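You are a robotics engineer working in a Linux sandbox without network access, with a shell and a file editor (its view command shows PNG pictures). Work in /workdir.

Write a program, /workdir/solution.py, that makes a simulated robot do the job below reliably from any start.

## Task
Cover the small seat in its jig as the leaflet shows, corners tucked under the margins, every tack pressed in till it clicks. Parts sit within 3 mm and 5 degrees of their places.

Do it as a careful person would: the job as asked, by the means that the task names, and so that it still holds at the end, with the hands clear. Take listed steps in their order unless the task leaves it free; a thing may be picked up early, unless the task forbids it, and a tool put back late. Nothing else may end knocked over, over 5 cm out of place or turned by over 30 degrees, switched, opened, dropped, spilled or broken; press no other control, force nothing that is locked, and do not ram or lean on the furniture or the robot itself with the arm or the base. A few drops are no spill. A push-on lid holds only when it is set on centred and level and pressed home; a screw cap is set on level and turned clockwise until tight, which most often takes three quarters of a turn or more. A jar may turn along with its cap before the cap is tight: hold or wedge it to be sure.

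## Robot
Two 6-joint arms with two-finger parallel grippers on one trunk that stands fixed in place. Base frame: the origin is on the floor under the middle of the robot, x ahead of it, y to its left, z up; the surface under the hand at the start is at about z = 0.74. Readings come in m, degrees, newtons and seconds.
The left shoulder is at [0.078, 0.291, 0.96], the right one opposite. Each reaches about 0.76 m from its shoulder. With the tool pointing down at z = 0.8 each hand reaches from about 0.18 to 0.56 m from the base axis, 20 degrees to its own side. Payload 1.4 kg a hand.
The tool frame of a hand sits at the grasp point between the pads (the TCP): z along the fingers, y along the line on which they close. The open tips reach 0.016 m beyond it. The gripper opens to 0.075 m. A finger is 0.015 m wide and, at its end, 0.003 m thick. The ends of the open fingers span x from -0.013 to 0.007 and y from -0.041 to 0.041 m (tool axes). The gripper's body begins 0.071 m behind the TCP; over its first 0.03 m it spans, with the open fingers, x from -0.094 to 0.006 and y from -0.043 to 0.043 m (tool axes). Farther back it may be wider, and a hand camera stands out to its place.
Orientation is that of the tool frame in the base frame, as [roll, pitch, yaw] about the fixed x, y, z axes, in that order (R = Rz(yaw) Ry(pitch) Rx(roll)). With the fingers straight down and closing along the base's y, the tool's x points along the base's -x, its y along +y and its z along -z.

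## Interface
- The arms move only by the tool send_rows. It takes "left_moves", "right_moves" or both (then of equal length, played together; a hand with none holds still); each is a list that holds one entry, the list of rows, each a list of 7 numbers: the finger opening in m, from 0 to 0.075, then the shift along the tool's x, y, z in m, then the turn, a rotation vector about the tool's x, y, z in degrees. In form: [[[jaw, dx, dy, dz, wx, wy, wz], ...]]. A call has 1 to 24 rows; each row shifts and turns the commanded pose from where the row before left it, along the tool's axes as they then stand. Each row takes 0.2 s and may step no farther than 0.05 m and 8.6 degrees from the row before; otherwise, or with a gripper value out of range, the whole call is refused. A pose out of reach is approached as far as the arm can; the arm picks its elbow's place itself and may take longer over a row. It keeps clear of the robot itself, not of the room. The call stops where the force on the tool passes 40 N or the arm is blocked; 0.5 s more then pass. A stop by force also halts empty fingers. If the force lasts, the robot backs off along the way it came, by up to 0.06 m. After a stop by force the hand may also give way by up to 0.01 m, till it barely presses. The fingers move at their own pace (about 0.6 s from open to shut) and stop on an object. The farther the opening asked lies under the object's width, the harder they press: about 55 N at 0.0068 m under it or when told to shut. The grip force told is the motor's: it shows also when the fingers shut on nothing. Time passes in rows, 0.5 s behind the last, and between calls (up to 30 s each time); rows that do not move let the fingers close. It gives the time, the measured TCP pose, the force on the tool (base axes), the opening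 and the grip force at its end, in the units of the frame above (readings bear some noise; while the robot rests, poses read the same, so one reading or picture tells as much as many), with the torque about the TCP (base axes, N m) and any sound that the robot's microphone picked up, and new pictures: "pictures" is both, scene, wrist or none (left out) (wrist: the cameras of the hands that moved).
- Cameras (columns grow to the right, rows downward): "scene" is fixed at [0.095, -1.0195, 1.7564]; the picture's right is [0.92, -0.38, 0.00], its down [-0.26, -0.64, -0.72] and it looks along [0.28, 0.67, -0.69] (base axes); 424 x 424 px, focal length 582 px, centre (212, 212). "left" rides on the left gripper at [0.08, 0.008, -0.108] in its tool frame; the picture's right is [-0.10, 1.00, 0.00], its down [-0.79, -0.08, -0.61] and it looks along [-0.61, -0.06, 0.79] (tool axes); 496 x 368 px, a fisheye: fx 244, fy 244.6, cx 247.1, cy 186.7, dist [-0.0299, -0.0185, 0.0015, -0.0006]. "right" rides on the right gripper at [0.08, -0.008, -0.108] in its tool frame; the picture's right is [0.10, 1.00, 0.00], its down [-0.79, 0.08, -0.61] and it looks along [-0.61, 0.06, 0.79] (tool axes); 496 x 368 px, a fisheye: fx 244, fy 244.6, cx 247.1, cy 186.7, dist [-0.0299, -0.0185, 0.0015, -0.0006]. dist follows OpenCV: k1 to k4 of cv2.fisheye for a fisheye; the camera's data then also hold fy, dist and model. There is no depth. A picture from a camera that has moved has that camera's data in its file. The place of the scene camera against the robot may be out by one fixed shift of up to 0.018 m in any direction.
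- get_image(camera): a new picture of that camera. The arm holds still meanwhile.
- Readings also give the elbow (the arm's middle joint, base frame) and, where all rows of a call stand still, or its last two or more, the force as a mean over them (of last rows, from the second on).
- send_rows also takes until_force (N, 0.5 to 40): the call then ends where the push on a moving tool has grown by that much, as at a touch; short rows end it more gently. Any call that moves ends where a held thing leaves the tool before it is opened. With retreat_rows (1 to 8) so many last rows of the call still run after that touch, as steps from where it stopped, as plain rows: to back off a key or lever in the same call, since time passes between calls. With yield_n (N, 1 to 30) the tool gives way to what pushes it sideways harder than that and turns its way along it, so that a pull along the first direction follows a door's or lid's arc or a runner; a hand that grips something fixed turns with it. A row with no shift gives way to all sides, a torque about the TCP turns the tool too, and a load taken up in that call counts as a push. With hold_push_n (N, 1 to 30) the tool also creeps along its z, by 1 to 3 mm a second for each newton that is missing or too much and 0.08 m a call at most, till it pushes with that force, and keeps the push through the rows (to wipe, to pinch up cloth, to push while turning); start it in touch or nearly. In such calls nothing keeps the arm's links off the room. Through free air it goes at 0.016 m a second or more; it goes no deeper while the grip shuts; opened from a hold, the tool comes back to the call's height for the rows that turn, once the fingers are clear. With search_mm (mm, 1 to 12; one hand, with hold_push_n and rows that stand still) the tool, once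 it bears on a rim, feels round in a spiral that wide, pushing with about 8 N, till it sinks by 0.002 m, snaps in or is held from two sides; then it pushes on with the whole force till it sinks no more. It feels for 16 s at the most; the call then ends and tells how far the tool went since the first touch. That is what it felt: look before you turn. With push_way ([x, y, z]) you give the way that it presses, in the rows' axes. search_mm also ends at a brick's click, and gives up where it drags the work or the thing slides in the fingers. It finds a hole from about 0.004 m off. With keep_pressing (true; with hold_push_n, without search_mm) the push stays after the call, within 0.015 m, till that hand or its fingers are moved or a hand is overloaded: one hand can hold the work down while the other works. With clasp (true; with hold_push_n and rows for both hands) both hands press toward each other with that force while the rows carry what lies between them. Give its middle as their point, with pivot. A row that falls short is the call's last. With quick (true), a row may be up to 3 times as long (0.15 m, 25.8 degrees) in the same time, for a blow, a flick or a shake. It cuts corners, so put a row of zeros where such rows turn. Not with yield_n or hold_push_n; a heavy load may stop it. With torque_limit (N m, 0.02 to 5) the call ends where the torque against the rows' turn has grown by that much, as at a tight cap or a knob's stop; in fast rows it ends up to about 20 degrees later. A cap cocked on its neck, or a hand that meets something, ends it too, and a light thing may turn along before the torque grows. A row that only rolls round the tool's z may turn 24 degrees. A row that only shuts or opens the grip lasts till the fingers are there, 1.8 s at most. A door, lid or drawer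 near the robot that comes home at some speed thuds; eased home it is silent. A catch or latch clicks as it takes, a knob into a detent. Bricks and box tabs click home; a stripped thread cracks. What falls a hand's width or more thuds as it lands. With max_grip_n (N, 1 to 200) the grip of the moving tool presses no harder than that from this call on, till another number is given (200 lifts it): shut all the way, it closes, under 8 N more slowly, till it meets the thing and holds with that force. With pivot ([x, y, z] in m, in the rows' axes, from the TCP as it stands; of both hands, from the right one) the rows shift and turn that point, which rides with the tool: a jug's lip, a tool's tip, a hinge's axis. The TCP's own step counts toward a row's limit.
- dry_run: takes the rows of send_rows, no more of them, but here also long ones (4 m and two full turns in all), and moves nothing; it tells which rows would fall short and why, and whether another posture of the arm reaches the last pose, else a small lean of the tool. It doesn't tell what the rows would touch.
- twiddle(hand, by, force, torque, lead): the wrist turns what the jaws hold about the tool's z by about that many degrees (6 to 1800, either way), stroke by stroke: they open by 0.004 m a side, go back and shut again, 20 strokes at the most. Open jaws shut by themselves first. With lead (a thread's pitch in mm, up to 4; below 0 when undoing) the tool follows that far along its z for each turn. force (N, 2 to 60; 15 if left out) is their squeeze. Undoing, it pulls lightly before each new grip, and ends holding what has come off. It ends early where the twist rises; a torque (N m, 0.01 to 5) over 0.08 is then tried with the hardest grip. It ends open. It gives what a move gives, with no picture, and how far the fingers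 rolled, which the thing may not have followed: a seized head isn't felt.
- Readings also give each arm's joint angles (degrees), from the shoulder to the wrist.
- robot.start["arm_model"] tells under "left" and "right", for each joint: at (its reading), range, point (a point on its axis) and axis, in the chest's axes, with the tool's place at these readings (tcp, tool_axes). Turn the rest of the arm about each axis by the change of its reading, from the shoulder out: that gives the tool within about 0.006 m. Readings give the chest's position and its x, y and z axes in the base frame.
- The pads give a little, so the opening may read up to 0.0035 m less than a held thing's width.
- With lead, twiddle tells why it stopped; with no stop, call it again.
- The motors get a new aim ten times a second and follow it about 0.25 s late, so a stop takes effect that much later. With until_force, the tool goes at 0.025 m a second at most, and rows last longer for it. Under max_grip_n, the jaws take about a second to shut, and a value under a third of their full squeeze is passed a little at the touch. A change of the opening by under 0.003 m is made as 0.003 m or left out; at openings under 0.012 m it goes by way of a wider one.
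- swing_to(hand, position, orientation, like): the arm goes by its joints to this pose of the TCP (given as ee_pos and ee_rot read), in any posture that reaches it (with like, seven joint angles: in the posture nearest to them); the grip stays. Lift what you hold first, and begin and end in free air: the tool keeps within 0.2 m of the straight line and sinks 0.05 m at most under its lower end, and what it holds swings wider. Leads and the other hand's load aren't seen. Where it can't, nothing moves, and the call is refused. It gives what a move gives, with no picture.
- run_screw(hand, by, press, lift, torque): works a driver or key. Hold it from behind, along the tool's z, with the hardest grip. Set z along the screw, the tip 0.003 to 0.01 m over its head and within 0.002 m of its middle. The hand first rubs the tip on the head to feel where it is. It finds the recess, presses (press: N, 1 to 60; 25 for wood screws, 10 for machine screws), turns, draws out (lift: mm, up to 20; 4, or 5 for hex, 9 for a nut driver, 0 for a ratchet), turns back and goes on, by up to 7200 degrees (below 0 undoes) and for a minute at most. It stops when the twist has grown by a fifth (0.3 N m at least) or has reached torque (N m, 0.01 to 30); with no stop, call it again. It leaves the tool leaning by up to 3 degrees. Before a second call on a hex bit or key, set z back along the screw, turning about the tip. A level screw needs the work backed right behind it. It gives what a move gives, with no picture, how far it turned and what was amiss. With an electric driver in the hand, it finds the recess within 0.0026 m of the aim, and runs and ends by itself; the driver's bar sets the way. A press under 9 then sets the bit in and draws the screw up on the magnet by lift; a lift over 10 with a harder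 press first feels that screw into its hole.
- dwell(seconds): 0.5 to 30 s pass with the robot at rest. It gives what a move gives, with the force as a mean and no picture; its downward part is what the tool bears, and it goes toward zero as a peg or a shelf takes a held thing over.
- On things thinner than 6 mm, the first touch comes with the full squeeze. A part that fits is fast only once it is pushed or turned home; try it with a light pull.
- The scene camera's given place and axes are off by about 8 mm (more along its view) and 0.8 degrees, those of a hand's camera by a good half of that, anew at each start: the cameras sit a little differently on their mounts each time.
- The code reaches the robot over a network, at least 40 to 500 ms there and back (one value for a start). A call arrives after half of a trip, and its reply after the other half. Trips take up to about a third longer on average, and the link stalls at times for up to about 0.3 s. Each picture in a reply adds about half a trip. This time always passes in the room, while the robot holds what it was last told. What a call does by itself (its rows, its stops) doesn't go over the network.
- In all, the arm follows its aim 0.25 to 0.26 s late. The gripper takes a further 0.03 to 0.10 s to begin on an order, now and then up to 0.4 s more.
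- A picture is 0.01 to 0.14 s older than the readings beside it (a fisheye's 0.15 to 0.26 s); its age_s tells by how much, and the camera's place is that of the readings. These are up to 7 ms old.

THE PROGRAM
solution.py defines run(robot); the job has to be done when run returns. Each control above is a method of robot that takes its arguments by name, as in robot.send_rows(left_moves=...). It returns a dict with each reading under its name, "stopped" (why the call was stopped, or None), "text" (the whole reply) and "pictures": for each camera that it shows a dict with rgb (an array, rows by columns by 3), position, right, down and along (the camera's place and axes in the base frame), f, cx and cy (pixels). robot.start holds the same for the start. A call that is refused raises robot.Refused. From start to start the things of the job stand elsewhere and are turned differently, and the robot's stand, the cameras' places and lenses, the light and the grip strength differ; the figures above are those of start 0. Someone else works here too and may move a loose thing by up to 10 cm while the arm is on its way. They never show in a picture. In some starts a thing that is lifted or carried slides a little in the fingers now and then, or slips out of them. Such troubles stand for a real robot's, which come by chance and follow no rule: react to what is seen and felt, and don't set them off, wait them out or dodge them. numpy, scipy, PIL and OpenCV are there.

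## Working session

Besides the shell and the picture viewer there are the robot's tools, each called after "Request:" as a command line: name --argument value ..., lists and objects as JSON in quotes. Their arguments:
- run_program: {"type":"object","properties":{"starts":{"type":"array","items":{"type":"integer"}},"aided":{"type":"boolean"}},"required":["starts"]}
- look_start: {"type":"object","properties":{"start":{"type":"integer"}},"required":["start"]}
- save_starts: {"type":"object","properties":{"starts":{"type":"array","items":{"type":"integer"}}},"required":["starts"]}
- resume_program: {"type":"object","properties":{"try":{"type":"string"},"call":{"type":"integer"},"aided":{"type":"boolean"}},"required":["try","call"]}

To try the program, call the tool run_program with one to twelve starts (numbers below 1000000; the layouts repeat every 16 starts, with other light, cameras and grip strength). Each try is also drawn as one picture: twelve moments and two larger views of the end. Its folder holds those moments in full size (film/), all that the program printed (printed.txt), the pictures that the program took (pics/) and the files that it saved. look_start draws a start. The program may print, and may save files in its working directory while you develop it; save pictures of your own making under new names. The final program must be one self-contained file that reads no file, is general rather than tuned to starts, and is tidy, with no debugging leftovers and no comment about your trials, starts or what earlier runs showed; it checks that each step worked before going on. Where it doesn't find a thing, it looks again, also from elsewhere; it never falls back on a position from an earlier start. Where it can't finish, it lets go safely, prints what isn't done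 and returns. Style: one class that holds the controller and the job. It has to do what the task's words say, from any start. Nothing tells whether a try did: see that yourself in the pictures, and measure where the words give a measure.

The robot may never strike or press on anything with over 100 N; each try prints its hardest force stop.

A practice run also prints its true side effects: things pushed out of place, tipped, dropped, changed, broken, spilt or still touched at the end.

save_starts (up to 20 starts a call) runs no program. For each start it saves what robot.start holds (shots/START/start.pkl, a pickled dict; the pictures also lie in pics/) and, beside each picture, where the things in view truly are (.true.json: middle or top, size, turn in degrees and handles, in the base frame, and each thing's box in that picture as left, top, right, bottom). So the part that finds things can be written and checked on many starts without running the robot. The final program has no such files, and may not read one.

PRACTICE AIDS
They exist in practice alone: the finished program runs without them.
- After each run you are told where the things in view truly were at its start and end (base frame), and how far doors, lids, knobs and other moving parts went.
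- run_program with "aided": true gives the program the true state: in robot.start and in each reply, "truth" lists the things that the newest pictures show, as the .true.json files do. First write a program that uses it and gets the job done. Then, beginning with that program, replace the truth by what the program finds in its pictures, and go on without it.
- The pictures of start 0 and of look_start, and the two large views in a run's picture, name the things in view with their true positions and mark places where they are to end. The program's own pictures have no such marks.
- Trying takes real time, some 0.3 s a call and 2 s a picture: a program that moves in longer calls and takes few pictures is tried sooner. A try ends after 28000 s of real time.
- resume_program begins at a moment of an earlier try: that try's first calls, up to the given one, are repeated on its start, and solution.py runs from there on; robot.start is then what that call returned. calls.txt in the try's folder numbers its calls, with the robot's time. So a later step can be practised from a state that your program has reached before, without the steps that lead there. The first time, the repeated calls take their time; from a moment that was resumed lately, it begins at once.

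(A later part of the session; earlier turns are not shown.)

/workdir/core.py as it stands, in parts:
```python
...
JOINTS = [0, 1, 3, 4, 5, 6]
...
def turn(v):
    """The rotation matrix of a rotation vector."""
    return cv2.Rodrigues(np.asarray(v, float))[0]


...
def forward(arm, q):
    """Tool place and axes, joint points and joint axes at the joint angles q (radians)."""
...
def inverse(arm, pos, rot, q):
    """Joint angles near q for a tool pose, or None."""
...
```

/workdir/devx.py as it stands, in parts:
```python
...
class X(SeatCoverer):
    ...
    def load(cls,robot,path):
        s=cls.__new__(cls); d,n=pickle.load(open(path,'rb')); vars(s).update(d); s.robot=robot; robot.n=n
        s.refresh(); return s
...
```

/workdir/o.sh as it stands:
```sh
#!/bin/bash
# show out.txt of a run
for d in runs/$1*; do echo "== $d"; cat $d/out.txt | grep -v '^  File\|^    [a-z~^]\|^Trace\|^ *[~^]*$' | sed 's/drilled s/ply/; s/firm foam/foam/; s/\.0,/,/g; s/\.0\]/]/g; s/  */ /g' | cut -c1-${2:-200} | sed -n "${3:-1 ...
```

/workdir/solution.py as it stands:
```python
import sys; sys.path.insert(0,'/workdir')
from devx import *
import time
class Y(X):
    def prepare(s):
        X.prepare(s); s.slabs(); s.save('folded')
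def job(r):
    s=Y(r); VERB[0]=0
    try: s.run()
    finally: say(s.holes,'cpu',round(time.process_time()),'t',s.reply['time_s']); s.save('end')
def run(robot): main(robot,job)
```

Request:
run_program --starts '[0,1,2,3,4,5,6,7]' --aided true

```text
start 0: the program ran to its end; ended at 1999 s after 904 calls; force stops 4, the hardest at 40 N; side effects: none; picture: runs/038_start0/film.png
truly, at the start (base frame, m): firm foam slab middle [0.535, 0.225, 0.775], turned -90.0 degrees; drilled seat ply middle [0.535, -0.385, 0.765], turned -90.0 degrees; press tack middle [0.369, 0.065, 0.76], turned 102.0 degrees; press tack middle [0.4, 0.233, 0.76], turned 176.0 degrees; press tack middle [0.331, 0.334, 0.76], turned -90.0 degrees; press tack middle [0.453, 0.385, 0.748], turned 67.0 degrees; press tack middle [0.41, 0.267, 0.76], turned 49.0 degrees; press tack middle [0.34, -0.099, 0.76], turned -162.0 degrees; press tack middle [0.287, -0.024, 0.751], turned 170.0 degrees; press tack middle [0.334, -0.478, 0.76], turned 177.0 degrees; press tack middle [0.323, -0.291, 0.76], turned -22.0 degrees; press tack middle [0.315, -0.232, 0.76], turned -87.0 degrees; front linen margin middle [0.403, -0.08, 0.812], turned to -35.1 degrees (shut -60.0, open 93.0); front right linen corner middle [0.418, -0.197, 0.811], turned to -35.1 degrees (shut -60.0, open 93.0); front left linen corner middle [0.418, 0.037, 0.811], turned to -35.1 degrees (shut -60.0, open 93.0); right linen margin middle [0.51, -0.211, 0.812], turned to -35.1 degrees (shut -60.0, open 93.0)
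truly, at the end (base frame, m): firm foam slab middle [0.512, -0.081, 0.771], turned -90.0 degrees; drilled seat ply middle [0.512, -0.08, 0.79], turned -90.0 degrees; press tack middle [0.541, 0.021, 0.798], turned 175.0 degrees; press tack middle [0.587, -0.02, 0.798], turned 166.0 degrees; press tack middle [0.435, -0.021, 0.798], turned 115.0 degrees; press tack middle [0.436, -0.081, 0.798], turned 108.0 degrees; press tack middle [0.481, 0.021, 0.798], turned 172.0 degrees; press tack middle [0.542, -0.181, 0.798], turned 131.0 degrees; press tack middle [0.287, -0.024, 0.751], turned 170.0 degrees; press tack middle [0.588, -0.08, 0.798], turned -132.0 degrees; press tack middle [0.482, -0.181, 0.798], turned 166.0 degrees; press tack middle [0.588, -0.14, 0.798], turned 168.0 degrees; yellow air stapler magazine slide middle [0.365, 0.818, 0.762], slid to 0.0 (shut 0.0, open 0.11); front right linen corner middle [0.439, -0.177, 0.796], turned to 90.7 degrees (shut -60.0, open 93.0); yellow air stapler hose coupler middle [0.256, 0.882, 0.762], turned -82.0 degrees
truly, parts that move: front linen margin turns from -60 (shut) to 93 (open) degrees: -35.1 at the start, -35.5 to 91.6 on the way, 91.2 at the end; front right linen corner turns from -60 (shut) to 93 (open) degrees: -35.1 at the start, -35.7 to 91 on the way, 90.7 at the end; front left linen corner turns from -60 (shut) to 93 (open) degrees: -35.1 at the start, -35.3 to 91.1 on the way, 90.7 at the end; right linen margin turns from -60 (shut) to 93 (open) degrees: -35.1 at the start, -36.4 to 91.5 on the way, 91 at the end; left linen margin turns from -60 (shut) to 93 (open) degrees: -35.1 at the start, -38.1 to 91.6 on the way, 91 at the end; back left linen corner turns from -60 (shut) to 93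 (open) degrees: -35.1 at the start, -35.9 to 91.2 on the way, 90.7 at the end; yellow air stapler magazine slide slides from 0 (shut) to 110 (open) mm: 0 at the start, 0 to 0 on the way, 0 at the end; back right linen corner turns from -60 (shut) to 93 (open) degrees: -35.1 at the start, -36.2 to 91.2 on the way, 90.7 at the end

start 1: the program ran to its end; ended at 1925 s after 806 calls; force stops 3, the hardest at 40 N; side effects: none; picture: runs/038_start1/film.png
truly, at the start (base frame, m): firm foam slab middle [0.585, 0.275, 0.775], turned -90.0 degrees; drilled seat ply middle [0.585, -0.335, 0.765], turned -90.0 degrees; press tack middle [0.398, 0.15, 0.76], turned 53.0 degrees; press tack middle [0.336, 0.083, 0.748], turned -107.0 degrees; press tack middle [0.372, 0.002, 0.76], turned 58.0 degrees; press tack middle [0.365, 0.331, 0.76], turned 5.0 degrees; press tack middle [0.419, 0.411, 0.76], turned -2.0 degrees; press tack middle [0.423, -0.077, 0.76], turned -34.0 degrees; press tack middle [0.341, -0.42, 0.748], turned 100.0 degrees; press tack middle [0.377, -0.367, 0.76], turned 12.0 degrees; press tack middle [0.428, -0.175, 0.76], turned -54.0 degrees; press tack middle [0.452, -0.334, 0.76], turned -99.0 degrees; front left linen corner middle [0.468, 0.087, 0.811], turned to -35.1 degrees (shut -60.0, open 93.0); front linen margin middle [0.454, -0.03, 0.812], turned to -35.1 degrees (shut -60.0, open 93.0); left linen margin middle [0.56, 0.101, 0.812], turned to -35.1 degrees (shut -60.0, open 93.0); front right linen corner middle [0.468, -0.147, 0.811], turned to -35.1 degrees (shut -60.0, open 93.0)
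truly, at the end (base frame, m): firm foam slab middle [0.56, -0.028, 0.771], turned -90.0 degrees; drilled seat ply middle [0.561, -0.03, 0.79], turned -90.0 degrees; press tack middle [0.637, 0.03, 0.798], turned 142.0 degrees; press tack middle [0.591, 0.071, 0.798], turned 131.0 degrees; press tack middle [0.591, -0.131, 0.798], turned -154.0 degrees; press tack middle [0.531, 0.071, 0.798], turned 133.0 degrees; press tack middle [0.485, 0.03, 0.798], turned 139.0 degrees; press tack middle [0.423, -0.077, 0.76], turned -34.0 degrees; press tack middle [0.485, -0.09, 0.798], turned -128.0 degrees; press tack middle [0.637, -0.03, 0.798], turned 171.0 degrees; press tack middle [0.637, -0.09, 0.798], turned -153.0 degrees; press tack middle [0.531, -0.131, 0.798], turned -168.0 degrees
truly, parts that move: front left linen corner turns from -60 (shut) to 93 (open) degrees: -35.1 at the start, -35.9 to 91.3 on the way, 90.5 at the end; front linen margin turns from -60 (shut) to 93 (open) degrees: -35.1 at the start, -39.5 to 91.2 on the way, 91 at the end; left linen margin turns from -60 (shut) to 93 (open) degrees: -35.1 at the start, -36 to 91.9 on the way, 90.6 at the end; front right linen corner turns from -60 (shut) to 93 (open) degrees: -35.1 at the start, -35.4 to 91.5 on the way, 90.6 at the end; right linen margin turns from -60 (shut) to 93 (open) degrees: -35.1 at the start, -35.9 to 92 on the way, 91 at the end; back right linen corner turns from -60 (shut) to 93 (open) degrees: -35.1 at the start, -35.7 to 91.5 on the way, 90.5 at the end; back left linen corner turns from -60 (shut) to 93 (open) degrees: -35.1 at the start, -37.3 to 91.3 on the way, 90.3 at the end; back linen margin turns from -60 (shut) to 93 (open) degrees: -35.1 at the start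, -36.4 to 91.5 on the way, 90.7 at the end

start 2: the program ran to its end; ended at 53 s after 27 calls; force stops 0; side effects: none; picture: runs/038_start2/film.png
truly, at the start (base frame, m): firm foam slab middle [0.535, 0.275, 0.775], turned -90.0 degrees; drilled seat ply middle [0.535, -0.335, 0.765], turned -90.0 degrees; press tack middle [0.29, 0.115, 0.75], turned -173.0 degrees; press tack middle [0.354, 0.441, 0.748], turned 165.0 degrees; press tack middle [0.312, 0.213, 0.76], turned -88.0 degrees; press tack middle [0.284, 0.028, 0.748], turned -50.0 degrees; press tack middle [0.366, 0.23, 0.766], turned -10.0 degrees; press tack middle [0.351, -0.142, 0.76], turned -3.0 degrees; press tack middle [0.343, -0.504, 0.748], turned 4.0 degrees; press tack middle [0.331, -0.398, 0.76], turned 135.0 degrees; press tack middle [0.332, -0.245, 0.76], turned -3.0 degrees; press tack middle [0.357, -0.206, 0.76], turned -167.0 degrees; front left linen corner middle [0.418, 0.087, 0.811], turned to -35.1 degrees (shut -60.0, open 93.0); front linen margin middle [0.404, -0.03, 0.812], turned to -35.1 degrees (shut -60.0, open 93.0); front right linen corner middle [0.418, -0.147, 0.811], turned to -35.1 degrees (shut -60.0, open 93.0); left linen margin middle [0.51, 0.101, 0.812], turned to -35.1 degrees (shut -60.0, open 93.0)
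truly, at the end (base frame, m): firm foam slab middle [0.535, 0.275, 0.775], turned -90.0 degrees; drilled seat ply middle [0.535, -0.335, 0.765], turned -90.0 degrees; press tack middle [0.29, 0.115, 0.75], turned -173.0 degrees; press tack middle [0.354, 0.441, 0.748], turned 165.0 degrees; press tack middle [0.312, 0.213, 0.76], turned -88.0 degrees; press tack middle [0.284, 0.028, 0.748], turned -50.0 degrees; press tack middle [0.366, 0.23, 0.766], turned -10.0 degrees; press tack middle [0.351, -0.142, 0.76], turned -3.0 degrees; press tack middle [0.343, -0.504, 0.748], turned 4.0 degrees; press tack middle [0.331, -0.398, 0.76], turned 135.0 degrees; press tack middle [0.332, -0.245, 0.76], turned -3.0 degrees; press tack middle [0.357, -0.206, 0.76], turned -167.0 degrees; front linen margin middle [0.404, -0.03, 0.812], turned to -35.1 degrees (shut -60.0, open 93.0); right linen margin middle [0.51, -0.161, 0.812], turned to -35.1 degrees (shut -60.0, open 93.0); front right linen corner middle [0.418, -0.147, 0.811], turned to -35.1 degrees (shut -60.0, open 93.0); sewn linen cover middle [0.51, -0.03, 0.774], turned -90.0 degrees
truly, parts that move: front left linen corner turns from -60 (shut) to 93 (open) degrees: -35.1 at the start, -35.1 to -35.1 on the way, -35.1 at the end; front linen margin turns from -60 (shut) to 93 (open) degrees: -35.1 at the start, -35.1 to -35.1 on the way, -35.1 at the end; front right linen corner turns from -60 (shut) to 93 (open) degrees: -35.1 at the start, -35.1 to -35.1 on the way, -35.1 at the end; left linen margin turns from -60 (shut) to 93 (open) degrees: -35.1 at the start, -35.1 to -35.1 on the way, -35.1 at the end; back left linen corner turns from -60 (shut) to 93 (open) degrees: -35.1 at the start, -35.1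 to -35.1 on the way, -35.1 at the end; right linen margin turns from -60 (shut) to 93 (open) degrees: -35.1 at the start, -35.1 to -35.1 on the way, -35.1 at the end; back right linen corner turns from -60 (shut) to 93 (open) degrees: -35.1 at the start, -35.1 to -35.1 on the way, -35.1 at the end

start 3: the program ran to its end; ended at 1842 s after 768 calls; force stops 0; side effects: none; picture: runs/038_start3/film.png
truly, at the start (base frame, m): firm foam slab middle [0.535, 0.175, 0.775], turned -90.0 degrees; drilled seat ply middle [0.535, -0.435, 0.765], turned -90.0 degrees; press tack middle [0.33, -0.166, 0.76], turned 52.0 degrees; press tack middle [0.374, -0.131, 0.76], turned -82.0 degrees; press tack middle [0.285, 0.162, 0.748], turned -13.0 degrees; press tack middle [0.285, 0.109, 0.748], turned -24.0 degrees; press tack middle [0.355, 0.33, 0.751], turned 99.0 degrees; press tack middle [0.367, -0.309, 0.76], turned -89.0 degrees; press tack middle [0.279, -0.404, 0.751], turned -179.0 degrees; press tack middle [0.366, -0.599, 0.748], turned -126.0 degrees; press tack middle [0.382, -0.561, 0.76], turned -53.0 degrees; press tack middle [0.324, -0.459, 0.76], turned -16.0 degrees; front right linen corner middle [0.418, -0.247, 0.811], turned to -35.1 degrees (shut -60.0, open 93.0); front linen margin middle [0.403, -0.13, 0.812], turned to -35.1 degrees (shut -60.0, open 93.0); front left linen corner middle [0.418, -0.013, 0.811], turned to -35.1 degrees (shut -60.0, open 93.0); right linen margin middle [0.51, -0.261, 0.812], turned to -35.1 degrees (shut -60.0, open 93.0)
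truly, at the end (base frame, m): firm foam slab middle [0.512, -0.128, 0.771], turned -90.0 degrees; drilled seat ply middle [0.511, -0.128, 0.79], turned -90.0 degrees; press tack middle [0.541, -0.229, 0.798], turned 161.0 degrees; press tack middle [0.371, -0.131, 0.76], turned -168.0 degrees; press tack middle [0.587, -0.068, 0.798], turned 92.0 degrees; press tack middle [0.541, -0.027, 0.798], turned 179.0 degrees; press tack middle [0.355, 0.33, 0.751], turned 99.0 degrees; press tack middle [0.587, -0.188, 0.798], turned 168.0 degrees; press tack middle [0.435, -0.189, 0.798], turned -163.0 degrees; press tack middle [0.587, -0.128, 0.798], turned 173.0 degrees; press tack middle [0.481, -0.229, 0.798], turned -17.0 degrees; front right linen corner middle [0.439, -0.226, 0.796], turned to 90.7 degrees (shut -60.0, open 93.0); right linen margin middle [0.511, -0.233, 0.798], turned to 91.2 degrees (shut -60.0, open 93.0)
truly, parts that move: front right linen corner turns from -60 (shut) to 93 (open) degrees: -35.1 at the start, -35.4 to 92.8 on the way, 90.7 at the end; front linen margin turns from -60 (shut) to 93 (open) degrees: -35.1 at the start, -47.3 to 91.2 on the way, 91.2 at the end; front left linen corner turns from -60 (shut) to 93 (open) degrees: -35.1 at the start, -35.4 to 91.1 on the way, 90.7 at the end; right linen margin turns from -60 (shut) to 93 (open) degrees: -35.1 at the start, -35.6 to 91.9 on the way, 91.2 at the end; back right linen corner turns from -60 (shut) to 93 (open) degrees: -35.1 at the start, -36.8 to 91.4 on the way, 90.7 at the end; yellow air stapler magazine slide slides from 0 (shut) to 110 (open) mm: 0 at the start, 0 to 0 on the way, 0 at the end; yellow air stapler trigger turns from 0 (shut) to 14 (open) degrees: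 -0 at the start, -0 to -0 on the way, -0 at the end; left linen margin turns from -60 (shut) to 93 (open) degrees: -35.1 at the start, -35.6 to 91.6 on the way, 91.2 at the end

start 4: the program ran to its end; ended at 2196 s after 869 calls; force stops 0; side effects: none; picture: runs/038_start4/film.png
truly, at the start (base frame, m): firm foam slab middle [0.535, 0.125, 0.775], turned -90.0 degrees; drilled seat ply middle [0.535, -0.485, 0.765], turned -90.0 degrees; press tack middle [0.32, -0.176, 0.76], turned -106.0 degrees; press tack middle [0.399, 0.132, 0.76], turned -9.0 degrees; press tack middle [0.289, 0.084, 0.75], turned -172.0 degrees; press tack middle [0.408, 0.06, 0.76], turned 91.0 degrees; press tack middle [0.325, 0.142, 0.76], turned 0.0 degrees; press tack middle [0.306, -0.581, 0.76], turned -5.0 degrees; press tack middle [0.398, -0.58, 0.76], turned 86.0 degrees; press tack middle [0.288, -0.302, 0.748], turned -103.0 degrees; press tack middle [0.285, -0.495, 0.751], turned 137.0 degrees; press tack middle [0.369, -0.322, 0.76], turned -56.0 degrees; front left linen corner middle [0.418, -0.063, 0.811], turned to -35.1 degrees (shut -60.0, open 93.0); left linen margin middle [0.51, -0.049, 0.812], turned to -35.1 degrees (shut -60.0, open 93.0); front right linen corner middle [0.418, -0.297, 0.811], turned to -35.1 degrees (shut -60.0, open 93.0); front linen margin middle [0.403, -0.18, 0.812], turned to -35.1 degrees (shut -60.0, open 93.0)
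truly, at the end (base frame, m): firm foam slab middle [0.512, -0.178, 0.771], turned -90.0 degrees; drilled seat ply middle [0.512, -0.18, 0.79], turned -90.0 degrees; press tack middle [0.542, -0.281, 0.798], turned 157.0 degrees; press tack middle [0.482, -0.079, 0.798], turned 108.0 degrees; press tack middle [0.588, -0.119, 0.798], turned 150.0 degrees; press tack middle [0.542, -0.079, 0.798], turned 170.0 degrees; press tack middle [0.436, -0.12, 0.798], turned 158.0 degrees; press tack middle [0.482, -0.281, 0.798], turned 175.0 degrees; press tack middle [0.588, -0.239, 0.798], turned -146.0 degrees; press tack middle [0.588, -0.179, 0.798], turned -140.0 degrees; press tack middle [0.33, -0.133, 0.758], turned -151.0 degrees; press tack middle [0.372, -0.32, 0.76], turned 31.0 degrees; front right linen corner middle [0.439, -0.277, 0.796], turned to 90.7 degrees (shut -60.0, open 93.0); loose thread middle [0.567, 0.524, 0.741]; right linen margin middle [0.512, -0.284, 0.798], turned to 91.2 degrees (shut -60.0, open 93.0); loose thread middle [0.565, 0.628, 0.741]
truly, parts that move: front left linen corner turns from -60 (shut) to 93 (open) degrees: -35.1 at the start, -35.4 to 90.8 on the way, 90.7 at the end; left linen margin turns from -60 (shut) to 93 (open) degrees: -35.1 at the start, -35.4 to 91.5 on the way, 91.2 at the end; front right linen corner turns from -60 (shut) to 93 (open) degrees: -35.1 at the start, -35.5 to 93 on the way, 90.7 at the end; front linen margin turns from -60 (shut) to 93 (open) degrees: -35.1 at the start, -48 to 91.2 on the way, 91.2 at the end; yellow air stapler magazine slide slides from 0 (shut) to 110 (open) mm: 0 at the start, 0 to 0 on the way, 0 at the end; right linen margin turns from -60 (shut) to 93 (open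) degrees: -35.1 at the start, -35.7 to 91.5 on the way, 91.2 at the end; yellow air stapler trigger turns from 0 (shut) to 14 (open) degrees: -0 at the start, -0 to -0 on the way, -0 at the end; back right linen corner turns from -60 (shut) to 93 (open) degrees: -35.1 at the start, -35.5 to 91 on the way, 90.7 at the end

start 5: the program ran to its end; ended at 2224 s after 906 calls; force stops 1, the hardest at 40 N; side effects: none; picture: runs/038_start5/film.png
truly, at the start (base frame, m): firm foam slab middle [0.535, 0.275, 0.775], turned -90.0 degrees; drilled seat ply middle [0.535, -0.335, 0.765], turned -90.0 degrees; press tack middle [0.431, 0.426, 0.748], turned -75.0 degrees; press tack middle [0.284, 0.385, 0.748], turned 46.0 degrees; press tack middle [0.304, 0.02, 0.76], turned 24.0 degrees; press tack middle [0.314, 0.298, 0.76], turned -14.0 degrees; press tack middle [0.462, 0.422, 0.748], turned -177.0 degrees; press tack middle [0.29, -0.194, 0.751], turned 136.0 degrees; press tack middle [0.367, 0.003, 0.76], turned 84.0 degrees; press tack middle [0.339, -0.36, 0.76], turned 37.0 degrees; press tack middle [0.303, -0.097, 0.76], turned 62.0 degrees; press tack middle [0.409, -0.379, 0.76], turned 180.0 degrees; front left linen corner middle [0.418, 0.087, 0.811], turned to -35.1 degrees (shut -60.0, open 93.0); left linen margin middle [0.51, 0.101, 0.812], turned to -35.1 degrees (shut -60.0, open 93.0); front right linen corner middle [0.418, -0.147, 0.811], turned to -35.1 degrees (shut -60.0, open 93.0); right linen margin middle [0.51, -0.161, 0.812], turned to -35.1 degrees (shut -60.0, open 93.0)
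truly, at the end (base frame, m): firm foam slab middle [0.512, -0.029, 0.771], turned -89.0 degrees; drilled seat ply middle [0.511, -0.029, 0.79], turned -90.0 degrees; press tack middle [0.48, 0.072, 0.798], turned 108.0 degrees; press tack middle [0.587, 0.032, 0.798], turned -179.0 degrees; press tack middle [0.54, 0.072, 0.798], turned -178.0 degrees; press tack middle [0.32, 0.216, 0.763], turned 45.0 degrees; press tack middle [0.587, -0.028, 0.798], turned 124.0 degrees; press tack middle [0.29, -0.194, 0.751], turned 136.0 degrees; press tack middle [0.588, -0.088, 0.798], turned -132.0 degrees; press tack middle [0.542, -0.13, 0.798], turned -127.0 degrees; press tack middle [0.482, -0.13, 0.798], turned -176.0 degrees
truly, parts that move: front left linen corner turns from -60 (shut) to 93 (open) degrees: -35.1 at the start, -35.8 to 92.5 on the way, 90.5 at the end; left linen margin turns from -60 (shut) to 93 (open) degrees: -35.1 at the start, -35.3 to 93 on the way, 90.5 at the end; front right linen corner turns from -60 (shut) to 93 (open) degrees: -35.1 at the start, -35.9 to 91 on the way, 90.5 at the end; right linen margin turns from -60 (shut) to 93 (open) degrees: -35.1 at the start, -35.7 to 91.5 on the way, 90.7 at the end; front linen margin turns from -60 (shut) to 93 (open) degrees: -35.1 at the start, -42.3 to 91.2 on the way, 91 at the end; back right linen corner turns from -60 (shut) to 93 (open) degrees: -35.1 at the start, -35.5 to 92.6 on the way, 90.2 at the end; back left linen corner turns from -60 (shut) to 93 (open) degrees: -35.1 at the start, -35.2 to 92.5 on the way, 90.7 at the end; back linen margin turns from -60 (shut) to 93 (open) degrees: -35.1 at the start, -35.5 to 91.6 on the way, 90.7 at the end

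start 6: the program ran to its end; ended at 383 s after 169 calls; force stops 0; side effects: none; picture: runs/038_start6/film.png
truly, at the start (base frame, m): firm foam slab middle [0.485, 0.275, 0.775], turned -90.0 degrees; drilled seat ply middle [0.485, -0.335, 0.765], turned -90.0 degrees; press tack middle [0.261, 0.162, 0.76], turned -80.0 degrees; press tack middle [0.334, 0.433, 0.748], turned -92.0 degrees; press tack middle [0.271, 0.241, 0.76], turned 25.0 degrees; press tack middle [0.265, 0.02, 0.76], turned -135.0 degrees; press tack middle [0.235, 0.308, 0.748], turned 16.0 degrees; press tack middle [0.257, -0.163, 0.76], turned -101.0 degrees; press tack middle [0.261, -0.425, 0.76], turned -63.0 degrees; press tack middle [0.27, -0.236, 0.76], turned -65.0 degrees; press tack middle [0.27, -0.202, 0.76], turned -64.0 degrees; press tack middle [0.36, -0.403, 0.76], turned 6.0 degrees; front right linen corner middle [0.368, -0.147, 0.811], turned to -35.1 degrees (shut -60.0, open 93.0); right linen margin middle [0.46, -0.161, 0.812], turned to -35.1 degrees (shut -60.0, open 93.0); front left linen corner middle [0.368, 0.087, 0.811], turned to -35.1 degrees (shut -60.0, open 93.0); left linen margin middle [0.46, 0.101, 0.812], turned to -35.1 degrees (shut -60.0, open 93.0)
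truly, at the end (base frame, m): firm foam slab middle [0.458, -0.028, 0.771], turned -90.0 degrees; drilled seat ply middle [0.458, -0.028, 0.79], turned -90.0 degrees; press tack middle [0.265, 0.163, 0.76], turned 6.0 degrees; press tack middle [0.334, 0.433, 0.748], turned -92.0 degrees; press tack middle [0.273, 0.238, 0.76], turned -61.0 degrees; press tack middle [0.267, 0.017, 0.76], turned -48.0 degrees; press tack middle [0.235, 0.308, 0.748], turned 16.0 degrees; press tack middle [0.26, -0.164, 0.76], turned -14.0 degrees; press tack middle [0.264, -0.424, 0.76], turned 23.0 degrees; press tack middle [0.273, -0.235, 0.76], turned 21.0 degrees; press tack middle [0.273, -0.201, 0.76], turned 23.0 degrees; press tack middle [0.36, -0.406, 0.76], turned -80.0 degrees; front right linen corner middle [0.386, -0.126, 0.796], turned to 90.7 degrees (shut -60.0, open 93.0)
truly, parts that move: front right linen corner turns from -60 (shut) to 93 (open) degrees: -35.1 at the start, -35.4 to 90.7 on the way, 90.7 at the end; right linen margin turns from -60 (shut) to 93 (open) degrees: -35.1 at the start, -35.4 to 91.3 on the way, 91.2 at the end; front left linen corner turns from -60 (shut) to 93 (open) degrees: -35.1 at the start, -35.5 to 90.7 on the way, 90.7 at the end; left linen margin turns from -60 (shut) to 93 (open) degrees: -35.1 at the start, -35.6 to 91.2 on the way, 91.2 at the end; back right linen corner turns from -60 (shut) to 93 (open) degrees: -35.1 at the start, -35.3 to 91.8 on the way, 90.7 at the end; front linen margin turns from -60 (shut) to 93 (open) degrees: -35.1 at the start, -35.6 to 91.2 on the way, 91.2 at the end; yellow air stapler magazine slide slides from 0 (shut) to 110 (open) mm: 0 at the start, 0 to 0 on the way, 0 at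 the end; back left linen corner turns from -60 (shut) to 93 (open) degrees: -35.1 at the start, -35.5 to 90.7 on the way, 90.7 at the end

start 7: the program ran to its end; ended at 399 s after 169 calls; force stops 0; side effects: none; picture: runs/038_start7/film.png
truly, at the start (base frame, m): firm foam slab middle [0.485, 0.225, 0.775], turned -90.0 degrees; drilled seat ply middle [0.485, -0.385, 0.765], turned -90.0 degrees; press tack middle [0.356, 0.146, 0.76], turned -36.0 degrees; press tack middle [0.265, 0.057, 0.76], turned 25.0 degrees; press tack middle [0.266, 0.225, 0.76], turned 48.0 degrees; press tack middle [0.273, 0.17, 0.76], turned 120.0 degrees; press tack middle [0.34, 0.339, 0.76], turned 131.0 degrees; press tack middle [0.344, -0.267, 0.76], turned 158.0 degrees; press tack middle [0.242, -0.425, 0.748], turned 121.0 degrees; press tack middle [0.306, -0.059, 0.76], turned -79.0 degrees; press tack middle [0.271, -0.177, 0.76], turned -7.0 degrees; press tack middle [0.343, -0.358, 0.76], turned -152.0 degrees; front left linen corner middle [0.368, 0.037, 0.811], turned to -35.1 degrees (shut -60.0, open 93.0); left linen margin middle [0.46, 0.051, 0.812], turned to -35.1 degrees (shut -60.0, open 93.0); front right linen corner middle [0.368, -0.197, 0.811], turned to -35.1 degrees (shut -60.0, open 93.0); right linen margin middle [0.46, -0.211, 0.812], turned to -35.1 degrees (shut -60.0, open 93.0)
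truly, at the end (base frame, m): firm foam slab middle [0.459, -0.078, 0.771], turned -90.0 degrees; drilled seat ply middle [0.458, -0.078, 0.79], turned -90.0 degrees; press tack middle [0.358, 0.149, 0.76], turned 50.0 degrees; press tack middle [0.267, 0.054, 0.76], turned -62.0 degrees; press tack middle [0.269, 0.223, 0.76], turned -38.0 degrees; press tack middle [0.277, 0.172, 0.76], turned 34.0 degrees; press tack middle [0.342, -0.27, 0.76], turned -115.0 degrees; press tack middle [0.242, -0.425, 0.748], turned 121.0 degrees; press tack middle [0.31, -0.058, 0.76], turned 8.0 degrees; press tack middle [0.271, -0.18, 0.76], turned -93.0 degrees; press tack middle [0.344, -0.361, 0.76], turned -65.0 degrees; front right linen corner middle [0.386, -0.176, 0.796], turned to 90.7 degrees (shut -60.0, open 93.0); right linen margin middle [0.459, -0.183, 0.798], turned to 91.2 degrees (shut -60.0, open 93.0)
truly, parts that move: front left linen corner turns from -60 (shut) to 93 (open) degrees: -35.1 at the start, -35.3 to 90.7 on the way, 90.7 at the end; left linen margin turns from -60 (shut) to 93 (open) degrees: -35.1 at the start, -35.3 to 91.3 on the way, 91.2 at the end; front right linen corner turns from -60 (shut) to 93 (open) degrees: -35.1 at the start, -35.9 to 90.8 on the way, 90.7 at the end; right linen margin turns from -60 (shut) to 93 (open) degrees: -35.1 at the start, -36.1 to 91.3 on the way, 91.2 at the end; front linen margin turns from -60 (shut) to 93 (open) degrees: -35.1 at the start, -36.8 to 91.2 on the way, 91.2 at the end; back right linen corner turns from -60 (shut) to 93 (open) degrees: -35.1 at the start, -35.9 to 91.4 on the way, 90.7 at the end; yellow air stapler magazine slide slides from 0 (shut) to 110 (open) mm: 0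 at the start, 0 to 0 on the way, 0 at the end; back left linen corner turns from -60 (shut) to 93 (open) degrees: -35.1 at the start, -35.3 to 90.7 on the way, 90.7 at the end
```

```bash
cd /workdir; cat > tr.sh <<'E'
#!/bin/bash
# troubles of runs
for d in runs/$1*; do echo "== $d $(grep -c snap $d/out.txt) snaps; $(tail -2 $d/out.txt | head -1 | sed "s/'home'/H/g; s/'empty'/e/g; s/'standing'/S/g; s/, //g" | cut -c1-100)"; grep -v '^#\|^   \|^CHECK\|^\[' $d/out.txt | cut -c1-130| sort | uniq -c | sort -rn; grep '^   !' $d/out.txt | grep -v 'snap None' | cut -c1-110; done
E
chmod +x tr.sh; ./tr.sh 038
```

```text
== runs/038_start0 9 snaps; [HHHeHHHHHH] cpu 60 t 1999.1
     12 neither hand can get at a tack; going on
      3 a tack doesn't click; going on
      1 the left arm was stopped on its way; going on
      1 a tack has moved; going on
      1 Not done: only 9 of the 10 tacks have clicked.
   !435 None stopped in row 2 (left hand): the force on the tool passed its limit at 40 N (the readings are fr
   !454 None stopped in row 2 (left hand): the force on the tool passed its limit at 40 N (the readings are fr
   !472 None stopped in row 2 (left hand): the force on the tool passed its limit at 40 N (the readings are fr
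   !508 None stopped in row 2 (left hand): the force on the tool passed its limit at 40 N (the readings are fr
== runs/038_start1 9 snaps; [HHHHeHHHHH] cpu 41 t 1925.0
     13 the right hand has no clear way; going on
      1 a tack isn't where it was; going on
      1 a tack has moved; going on
      1 a tack doesn't click; going on
      1 Not done: only 9 of the 10 tacks have clicked.
   !231 None stopped in row 2 (right hand): the force on the tool passed its limit at 40 N (the readings are f
   !243 None stopped in row 2 (right hand): the force on the tool passed its limit at 40 N (the readings are f
   !257 None stopped in row 2 (right hand): the force on the tool passed its limit at 40 N (the readings are f
== runs/038_start2 0 snaps; [eeeeeeeeee] cpu 2 t 52.6
      1 a place is out of the right arm's reach
      1 Not done: a place is out of the right arm's reach.
== runs/038_start3 7 snaps; [HHHHeeHHeH] cpu 66 t 1841.5
     14 neither hand can get at a tack; going on
     12 the right hand has no clear way; going on
      2 the right arm was stopped on its way; going on
      2 a tack isn't where it was; going on
      1 the right hand doesn't get to its place; going on
      1 Not done: only 7 of the 10 tacks have clicked.
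   !58 thud None []
   !506 thud None []
== runs/038_start4 8 snaps; [HHHeeHHHHH] cpu 66 t 2196.1
     13 the right hand has no clear way; going on
     13 neither hand can get at a tack; going on
      8 a tack isn't where it was; going on
      1 the right hand doesn't get to its place; going on
      1 the right arm was stopped on its way; going on
      1 Not done: only 8 of the 10 tacks have clicked.
   !242 None stopped in row 20 (right hand): the held thing left the tool; the commanded pose is now the measu
== runs/038_start5 8 snaps; [HHHeeHHHHH] cpu 81 t 2224.1
     26 neither hand can get at a tack; going on
      5 a tack isn't where it was; going on
      1 the left hand has no clear way; going on
      1 the fingers don't get hold of a tack; going on
      1 Not done: only 8 of the 10 tacks have clicked.
   !386 snap stopped in row 2 (left hand): the force on the tool passed its limit at 40 N (the readings are fr
== runs/038_start6 0 snaps; [eeeeeeeeee] cpu 8 t 382.6
      4 the right hand has no clear way; trying again
      1 Not done: the back margin doesn't stay down.
== runs/038_start7 0 snaps; [eeeeeeeeee] cpu 8 t 398.6
      4 the right hand has no clear way; trying again
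      1 Not done: the back margin doesn't stay down.
```

```bash
cd /workdir && ./o.sh 038_start0 130 | awk '/^#4[0-9][0-9] |^#5[01][0-9] |!4|!5[01]|click/' | grep -v inspect | cut -c1-120 | head -60; ./o.sh 038_start1 130 | awk '/^#2[0-7][0-9] |!2|click/' | grep -v inspect | cut -c1-120 | head -40; for i in 0 1 3 4 5; do grep "jab" runs/038_start$i/out.txt | awk '{printf "%s ",$4*1000}'; echo; done
```

```text
#406 l again head 0.99 [ 0.5 -0.1 0. ] | mid [-159 98 8] 90 err [ 0.5 1.1 -0. ] 91 | t 958 p [-165 85 42] w 0.027
#416 l tried 10.4 | mid [76 60 48] 4 err [0.2 0.2 0.7] 3 | t 984 p [67 66 64] w 0.0145
#418 l press 2 left 38 0 t 987 p [64 67 83] w 0.0255
#420 l standing 2 0.88 t 990 p [ 71 62 100] w 0.0
#423 l jab 0.009 t 996 p [70 63 78] w 0.0
#425 l standing 2 0.71 t 998 p [ 74 60 109] w 0.0
#428 l jab 0.014 t 1004 p [69 66 86] w 0.0
#431 l press 2 left 38 0 t 1008 p [ 74 64 132] w 0.0
#433 l standing 2 0.74 t 1010 p [ 75 64 103] w 0.0
 !435 None stopped in row 2 (left hand): the force on the tool passed its limit at 40 N (the readings are from ['stops s
#435 l jab 0.009 t 1013 p [82 55 64] w 0.0
#443 l jab 0.014 t 1026 p [68 66 86] w 0.0
#445 l standing 2 0.72 t 1028 p [ 75 62 106] w 0.0
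#448 l jab 0.019 t 1034 p [70 62 93] w 0.0
#450 l standing 2 0.76 t 1036 p [ 75 58 106] w 0.0
 !454 None stopped in row 2 (left hand): the force on the tool passed its limit at 40 N (the readings are from ['stops s
#454 l jab 0.025 t 1045 p [85 55 64] w 0.0
#460 l jab 0.031 t 1053 p [ 69 64 112] w 0.0
a tack doesn't click; going on
#462 l press 2 left 38 0 t 1055 p [ 67 64 138] w 0.0
#467 l jab 0.009 t 1063 p [69 64 82] w 0.0
#469 l standing 2 0.87 t 1065 p [ 74 61 104] w 0.0
 !472 None stopped in row 2 (left hand): the force on the tool passed its limit at 40 N (the readings are from ['stops s
#472 l jab 0.014 t 1071 p [86 55 67] w 0.0
#476 l standing 2 0.94 t 1075 p [ 71 62 102] w 0.0
#481 l jab 0.019 t 1086 p [70 66 99] w 0.0
#483 l standing 2 0.88 t 1088 p [ 74 65 105] w 0.0
#489 l jab 0.025 t 1102 p [ 66 65 106] w 0.0
#491 l standing 2 0.84 t 1104 p [ 70 64 103] w 0.0
#494 l jab 0.031 t 1110 p [ 69 64 102] w 0.0
a tack doesn't click; going on
#496 l press 2 left 38 0 t 1112 p [ 69 64 129] w 0.0
#498 l standing 2 0.76 t 1114 p [ 71 62 108] w 0.0
#501 l jab 0.009 t 1120 p [70 63 86] w 0.0
#503 l standing 2 0.86 t 1122 p [ 70 62 100] w 0.0
 !508 None stopped in row 2 (left hand): the force on the tool passed its limit at 40 N (the readings are from ['stops s
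#508 l jab 0.014 t 1133 p [86 55 67] w 0.0
#512 l standing 2 0.8 t 1138 p [ 72 64 100] w 0.0
#516 l jab 0.019 t 1146 p [ 70 64 100] w 0.0
#518 l standing 2 0.67 t 1148 p [ 72 60 107] w 0.0
a tack doesn't click; going on
Not done: only 9 of the 10 tacks have clicked.
#202 r again head 0.99 [-0.5 -0.1 0. ] | mid [-178 -91 8] 90 err [ 0.6 -1.5 -0. ] 91 | t 540 p [-183 -79 46] w 0.0274
#214 r tried 10.0 | mid [ 77 -59 48] 4 err [-0. -0.4 -0. ] 4 | t 572 p [ 67 -63 63] w 0.0149
#216 r press 0 right 38 0 t 574 p [ 66 -63 84] w 0.0259
#218 r standing 0 1.06 t 578 p [ 71 -61 101] w 0.0
#220 r jab 0.009 t 582 p [ 70 -62 88] w 0.0
#226 r jab 0.014 t 593 p [ 68 -63 87] w 0.0
 !231 None stopped in row 2 (right hand): the force on the tool passed its limit at 40 N (the readings are from ['stops 
#231 r jab 0.019 t 602 p [ 87 -57 67] w 0.0
#238 r jab 0.025 t 613 p [ 69 -62 98] w 0.0
#240 r standing 0 0.73 t 615 p [ 74 -60 104] w 0.0
 !243 None stopped in row 2 (right hand): the force on the tool passed its limit at 40 N (the readings are from ['stops 
#243 r jab 0.031 t 622 p [ 86 -57 66] w 0.0
a tack doesn't click; going on
#247 r press 0 right 38 0 t 626 p [ 82 -58 102] w 0.0
#249 r standing 0 0.71 t 628 p [ 74 -62 103] w 0.0
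#252 r jab 0.009 t 635 p [ 71 -62 85] w 0.0
#254 r standing 0 0.67 t 637 p [ 74 -59 103] w 0.0
 !257 None stopped in row 2 (right hand): the force on the tool passed its limit at 40 N (the readings are from ['stops 
#257 r jab 0.014 t 644 p [ 86 -56 65] w 0.0
 !264 snap None ['stops so far: 3, the hardest at 40 N']
#264 r jab 0.019 t 655 p [ 68 -64 97] w 0.0
#266 r standing 0 0.64 t 657 p [ 75 -61 107] w 0.0
#268 r shift head -1 0 4.0 t 662 p [ -82 -298 65] w 0.0595
#270 r again head 1.12 [0.4 0.3 0. ] | mid [-106 -304 8] 90 err [ 1.8 -0.1 -0. ] 91 | t 666 p [-112 -300 45] w 0.0295
Not done: only 9 of the 10 tacks have clicked.
9 9 9 9 9 9 14 9 14 19 25 31 9 14 19 25 31 9 14 19 25 31 9 14 19 9 9 9 
9 9 14 19 25 31 9 14 19 9 9 14 19 25 31 9 9 14 19 9 9 9 
9 9 9 9 9 9 9 
9 9 9 9 9 9 9 9 
9 9 9 9 9 9 9 9 
```

```bash
cd /workdir && for r in runs/03[1-5]_start0; do echo $r $(grep -o "runs/[0-9a-z_/]*pkl" $r/solution.py | head -1); done; cat > t34.py <<'E'
from devx import *
for run,ck in (('032_start0','031_start0/stood'),('033_start0','031_start0/stood'),('034_start0','031_start0/stood')):
    log=pickle.load(open(f'runs/{run}/log.pkl','rb'))
    d,n=pickle.load(open(f'runs/{ck}.pkl','rb'))
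    arms=d['arms']
    for name,k,r in log[1:]:
        if name!='send_rows': continue
        for side,arm in arms.items():
            if side+'_moves' not in k: continue
            p,R=arm.aim
            for row in k[side+'_moves'][0]:
                p=p+R@row[1:4]; R=R@turn(np.radians(row[4:7]))
            q=np.radians(r[side+'_joint angles'])[JOINTS]
            pm=np.array(r[side+'_ee_pos']); Rm=Rotation.from_euler('xyz',r[side+'_ee_rot'],degrees=True).as_matrix()
            if r['stopped'] or 'hold_push_n' in k: p,R=pm,Rm
            arm.aim=p,R
            F=np.array(r[side+'_contact_force']); T=np.array(r[side+'_ft_torque'])
            if np.linalg.norm(F)>12 and not r['stopped'] and 'hold_push_n' not in k:
                p0,R0,pts,ax=forward(arm,q)
                qc=inverse(arm,p+p0-pm,R@Rm.T@R0,q)
                if qc is None: continue
                tau=np.cross(ax,p0-pts)@F+ax@T
                print(run,np.round((pm-p)*1000),F,'e',np.round(np.degrees(q-qc),1),'tau',tau.round(1),'k',(tau/(q-qc)).round())
E
python t34.py | cut -c1-220 | awk 'NR%2==0' | head -20
```

```text
runs/031_start0
runs/032_start0
runs/033_start0
runs/034_start0
runs/035_start0
033_start0 [40. 18. 73.] [-0.1  0.5 26.6] e [-0.  -8.7 -3.5  1.9 -0.7  0.4] tau [  0.2 -11.1  -5.7   0.6  -0.2   0. ] k [-599.   73.   94.   19.   16.    5.]
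```

```bash
cd /workdir && sed -i "s/(('032_start0'/(('031_start0','025_start0\/folded'),('030_start0','025_start0\/folded'),('035_start0','031_start0\/stood'),('032_start0'/; s/if np.linalg.norm(F)>12 and not r\['stopped'\] and 'hold_push_n' not in k/if np.linalg.norm(F)>7 and not r['stopped'] and 'hold_push_n' not in k/" t34.py && python t34.py | cut -c1-220 | head -30
```

```text
031_start0 [-156.   43.  -78.] [-0.3  0.3  8.5] e [ 18.5  10.2 -27.5  69.3  13.  -74. ] tau [ 0.2 -3.3 -1.8  0.2 -0.1  0. ] k [  0. -18.   4.   0.  -1.  -0.]
031_start0 [-166.   27.  -67.] [-0.2  0.2 16.5] e [ 17.4   6.3 -23.5  68.4  14.5 -74.3] tau [ 0.1 -6.3 -3.5  0.4 -0.2  0. ] k [  0. -58.   8.   0.  -1.  -0.]
031_start0 [-173.   15.  -59.] [ 0.6  0.  21.9] e [ 16.5   3.4 -20.2  67.4  15.6 -74.6] tau [-0.1 -8.5 -4.8  0.4 -0.1 -0. ] k [  -0. -144.   14.    0.   -0.    0.]
031_start0 [-179.    4.  -53.] [ 1.4  1.4 27.9] e [ 15.9   0.7 -16.7  66.   16.7 -74.7] tau [  0.3 -10.9  -6.4   0.3  -0.3   0.1] k [   1. -832.   22.    0.   -1.   -0.]
031_start0 [-185.   -5.  -52.] [ 0.2  1.1 29.2] e [ 15.3  -0.8 -14.1  65.1  17.5 -74.8] tau [  0.4 -11.2  -6.2   0.6  -0.3   0. ] k [  2. 763.  25.   1.  -1.  -0.]
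031_start0 [-187.  -11.  -48.] [ 1.2  2.  32.6] e [ 14.9  -2.1 -12.6  64.7  18.3 -74.9] tau [  0.6 -12.7  -7.3   0.4  -0.4   0. ] k [  2. 345.  33.   0.  -1.  -0.]
031_start0 [-190.  -18.  -44.] [ 0.5  1.1 34.5] e [ 14.5  -3.5 -10.9  64.1  18.9 -75. ] tau [  0.3 -13.3  -7.4   0.7  -0.3   0.1] k [  1. 218.  39.   1.  -1.  -0.]
035_start0 [ 2. -0. 40.] [ 0.1  0.9 17.8] e [-0.2 -4.4 -2.4  6.  -0.   0.2] tau [ 0.3 -6.8 -3.9  0.3 -0.2  0.1] k [ -108.    88.    93.     3. 23693.    26.]
035_start0 [ 3.  1. 39.] [-0.8 -0.9 18. ] e [-0.  -3.7 -3.2  6.4  0.   0.1] tau [-0.2 -6.7 -3.4  0.7 -0.   0. ] k [ 272.  103.   61.    6. -132.   13.]
035_start0 [16.  8. 35.] [ 0.4  0.8 11.4] e [-0.  -3.7 -2.1  1.3 -0.4  0.2] tau [ 0.3 -4.8 -2.6  0.1 -0.2 -0. ] k [-777.   73.   71.    6.   25.   -3.]
035_start0 [24. 12. 50.] [ 1.  -0.3 16.8] e [ 0.1 -5.2 -3.4  2.3 -0.5  0.2] tau [-0.3 -7.  -3.8  0.3  0.  -0. ] k [-227.   78.   63.    6.   -3.  -12.]
035_start0 [ 0. -1. 59.] [-3.4 -1.7 27.7] e [ 0.2 -6.5 -3.2  9.3  0.8 -0.3] tau [ -0.1 -10.   -4.5   1.6  -0.1  -0. ] k [-15.  88.  79.  10. -10.   1.]
035_start0 [ 0. -0. 55.] [-3.5 -0.9 27.9] e [ 0.3 -6.5 -2.5  8.1  0.8 -0.2] tau [  0.2 -10.1  -4.7   1.5  -0.2   0.1] k [ 38.  90. 107.  10. -15. -18.]
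035_start0 [-1.  1. 52.] [-2.6 -2.1 25. ] e [ 0.4 -6.  -2.5  7.9  0.5 -0.2] tau [-0.4 -9.1 -4.2  1.3 -0.  -0. ] k [-47.  87.  95.  10.  -5.   2.]
035_start0 [ 1. -0. 46.] [-1.8 -1.3 22.6] e [ 0.3 -5.5 -1.9  6.3  0.7 -0.2] tau [-0.2 -8.4 -4.1  1.  -0.   0. ] k [-49.  87. 124.   9.  -3.  -8.]
033_start0 [16.  6. 31.] [-0.3  0.8 10.9] e [-0.1 -3.2 -2.1  1.1 -0.4  0.1] tau [ 0.4 -4.5 -2.3  0.3 -0.2  0. ] k [-172.   82.   63.   15.   29.   36.]
033_start0 [26. 12. 51.] [ 1.9  1.8 18.1] e [-0.  -5.6 -3.   1.6 -0.6  0.2] tau [ 0.4 -7.9 -4.6 -0.1 -0.3  0.1] k [-552.   82.   89.   -4.   29.   13.]
033_start0 [40. 18. 73.] [-0.1  0.5 26.6] e [-0.  -8.7 -3.5  1.9 -0.7  0.4] tau [  0.2 -11.1  -5.7   0.6  -0.2   0. ] k [-599.   73.   94.   19.   16.    5.]
034_start0 [ 9.  5. 18.] [ 0.2 -0.1  7.1] e [ 0.1 -2.  -1.2  0.5 -0.2  0.1] tau [-0.1 -2.7 -1.5  0.2 -0.   0. ] k [-62.  77.  73.  18.   8.   2.]
034_start0 [14.  8. 29.] [-0.9 -0.4 10.8] e [ 0.2 -3.4 -1.8  0.9 -0.4  0.2] tau [-0.  -4.  -1.9  0.5 -0.1  0. ] k [-4. 68. 61. 33. 16.  8.]
034_start0 [14.  8. 31.] [-1.6 -0.5 10.8] e [ 0.2 -3.5 -2.1  1.5 -0.1  0.2] tau [ 0.1 -3.9 -1.7  0.7 -0.2 -0. ] k [34. 64. 46. 27. 65. -6.]
```

```bash
cd /workdir && cat runs/035_start0/solution.py; grep -h "press " runs/038_start[01345]/out.txt | awk '{print $4,$6}' | sort | uniq -c | tr '\n' ';'
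```

```text
import sys; sys.path.insert(0,'/workdir')
from devx import *
def job(r):
    s=X.load(r,'/workdir/runs/031_start0/stood.pkl'); VERB[0]=0
    A=s.arms['right']; L=s.arms['left']
    def tr():
        T=r.get_image(camera='scene')['truth']
        return [(t['name'][:5],np.round(s.loc(t['centre'])*1000).astype(int).tolist(),t.get('tilt'),t.get('now')) for t in T if ('tack' in t['name'] and t['centre'][2]>0.78) or 'ply' in t['name'] or 'front linen' in t['name']]
    def bend(top):
        q=A.now.q; p0,_,points,axes=forward(A,q); lever=p0+s.heading@(top-s.tool(A)[0])-points
        b=np.cross(axes,lever)@(-UP)/STIFFNESS; return q,b,np.linalg.norm(forward(A,q+b)[0]-p0)
    def blow(gap,d,pitch=5):
        top=s.hole_place(3)+0.012*UP
        rot=attitude(s.radial(A,top),pitch); points=SHUT_FINGERS@rot.T; pos=top-points[points[:,2]<points[:,2].min()+0.0003].mean(0)
        s.travel(A,pos+0.03*UP,rot,jaw=0.); s.settle(A,pos+gap*UP,rot,rows=3); aim=A.aim
        s.nudge(A,-d*UP,step=0.15 if d>0.05 else 0.05,rest=1,**({'quick':True} if d>0.05 else {})); s.rep(A,f'blow {gap} {d} {pitch}')
        h=s.reply.get('heard')
        s.send(A,s.rows_to(A,*aim,0.02)); s.resync(A); s.nudge(A,0.02*UP); say('     ',tr())
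        return h
    def unsnap():
        top=np.array([-0.045,-0.058,0.043]); pos,rot=s.press_pose(A,top+0.012*UP); pos=pos-0.012*UP
        s.travel(A,pos+0.035*UP,rot,jaw=0.); s.settle(A,pos+0.002*UP,rot,rows=3); s.nudge(A,-0.004*UP)
        q,b,per=bend(top)
        for F in (8,14,20,26,32,38):
            s.send(A,s.rows_to(A,*forward(A,q+F*b)[:2],0.02),rest=3); s.rep(A,f'push ply {F}'); h=s.reply.get('heard'); T=tr(); say('     ',T)
            if s.reply['stopped'] or h or T[0][1][2]<33: break
        if not s.reply['stopped']: s.send(A,s.rows_to(A,*forward(A,q)[:2],0.02)); s.rep(A,'off')
        s.nudge(A,0.04*UP); say('     ',tr())
    s.look(A)
    for gap,d in ((0.004,0.048),(0.006,0.048),(0.008,0.048),(0.011,0.048),(0.015,0.048),(0.02,0.048)):
        if blow(gap,d): break
    unsnap()
    for gap,d in ((0.002,0.07),(0.004,0.07),(0.008,0.07),(0.015,0.07),(0.025,0.07)):
        blow(gap,d)
def run(robot): main(robot,job)
      3 0 22;      1 0 28;      2 0 38;      2 1 22;      1 1 28;      1 1 38;      1 1 43;      2 2 28;      1 2 33;      5 2 38;      1 2 43;      2 3 5;      1 4 5;      2 5 15;      2 5 5;      3 6 22;      2 6 28;      3 7 15;      1 7 28;      1 7 5;      4 8 15;      1 9 15;      4 9 5;
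```

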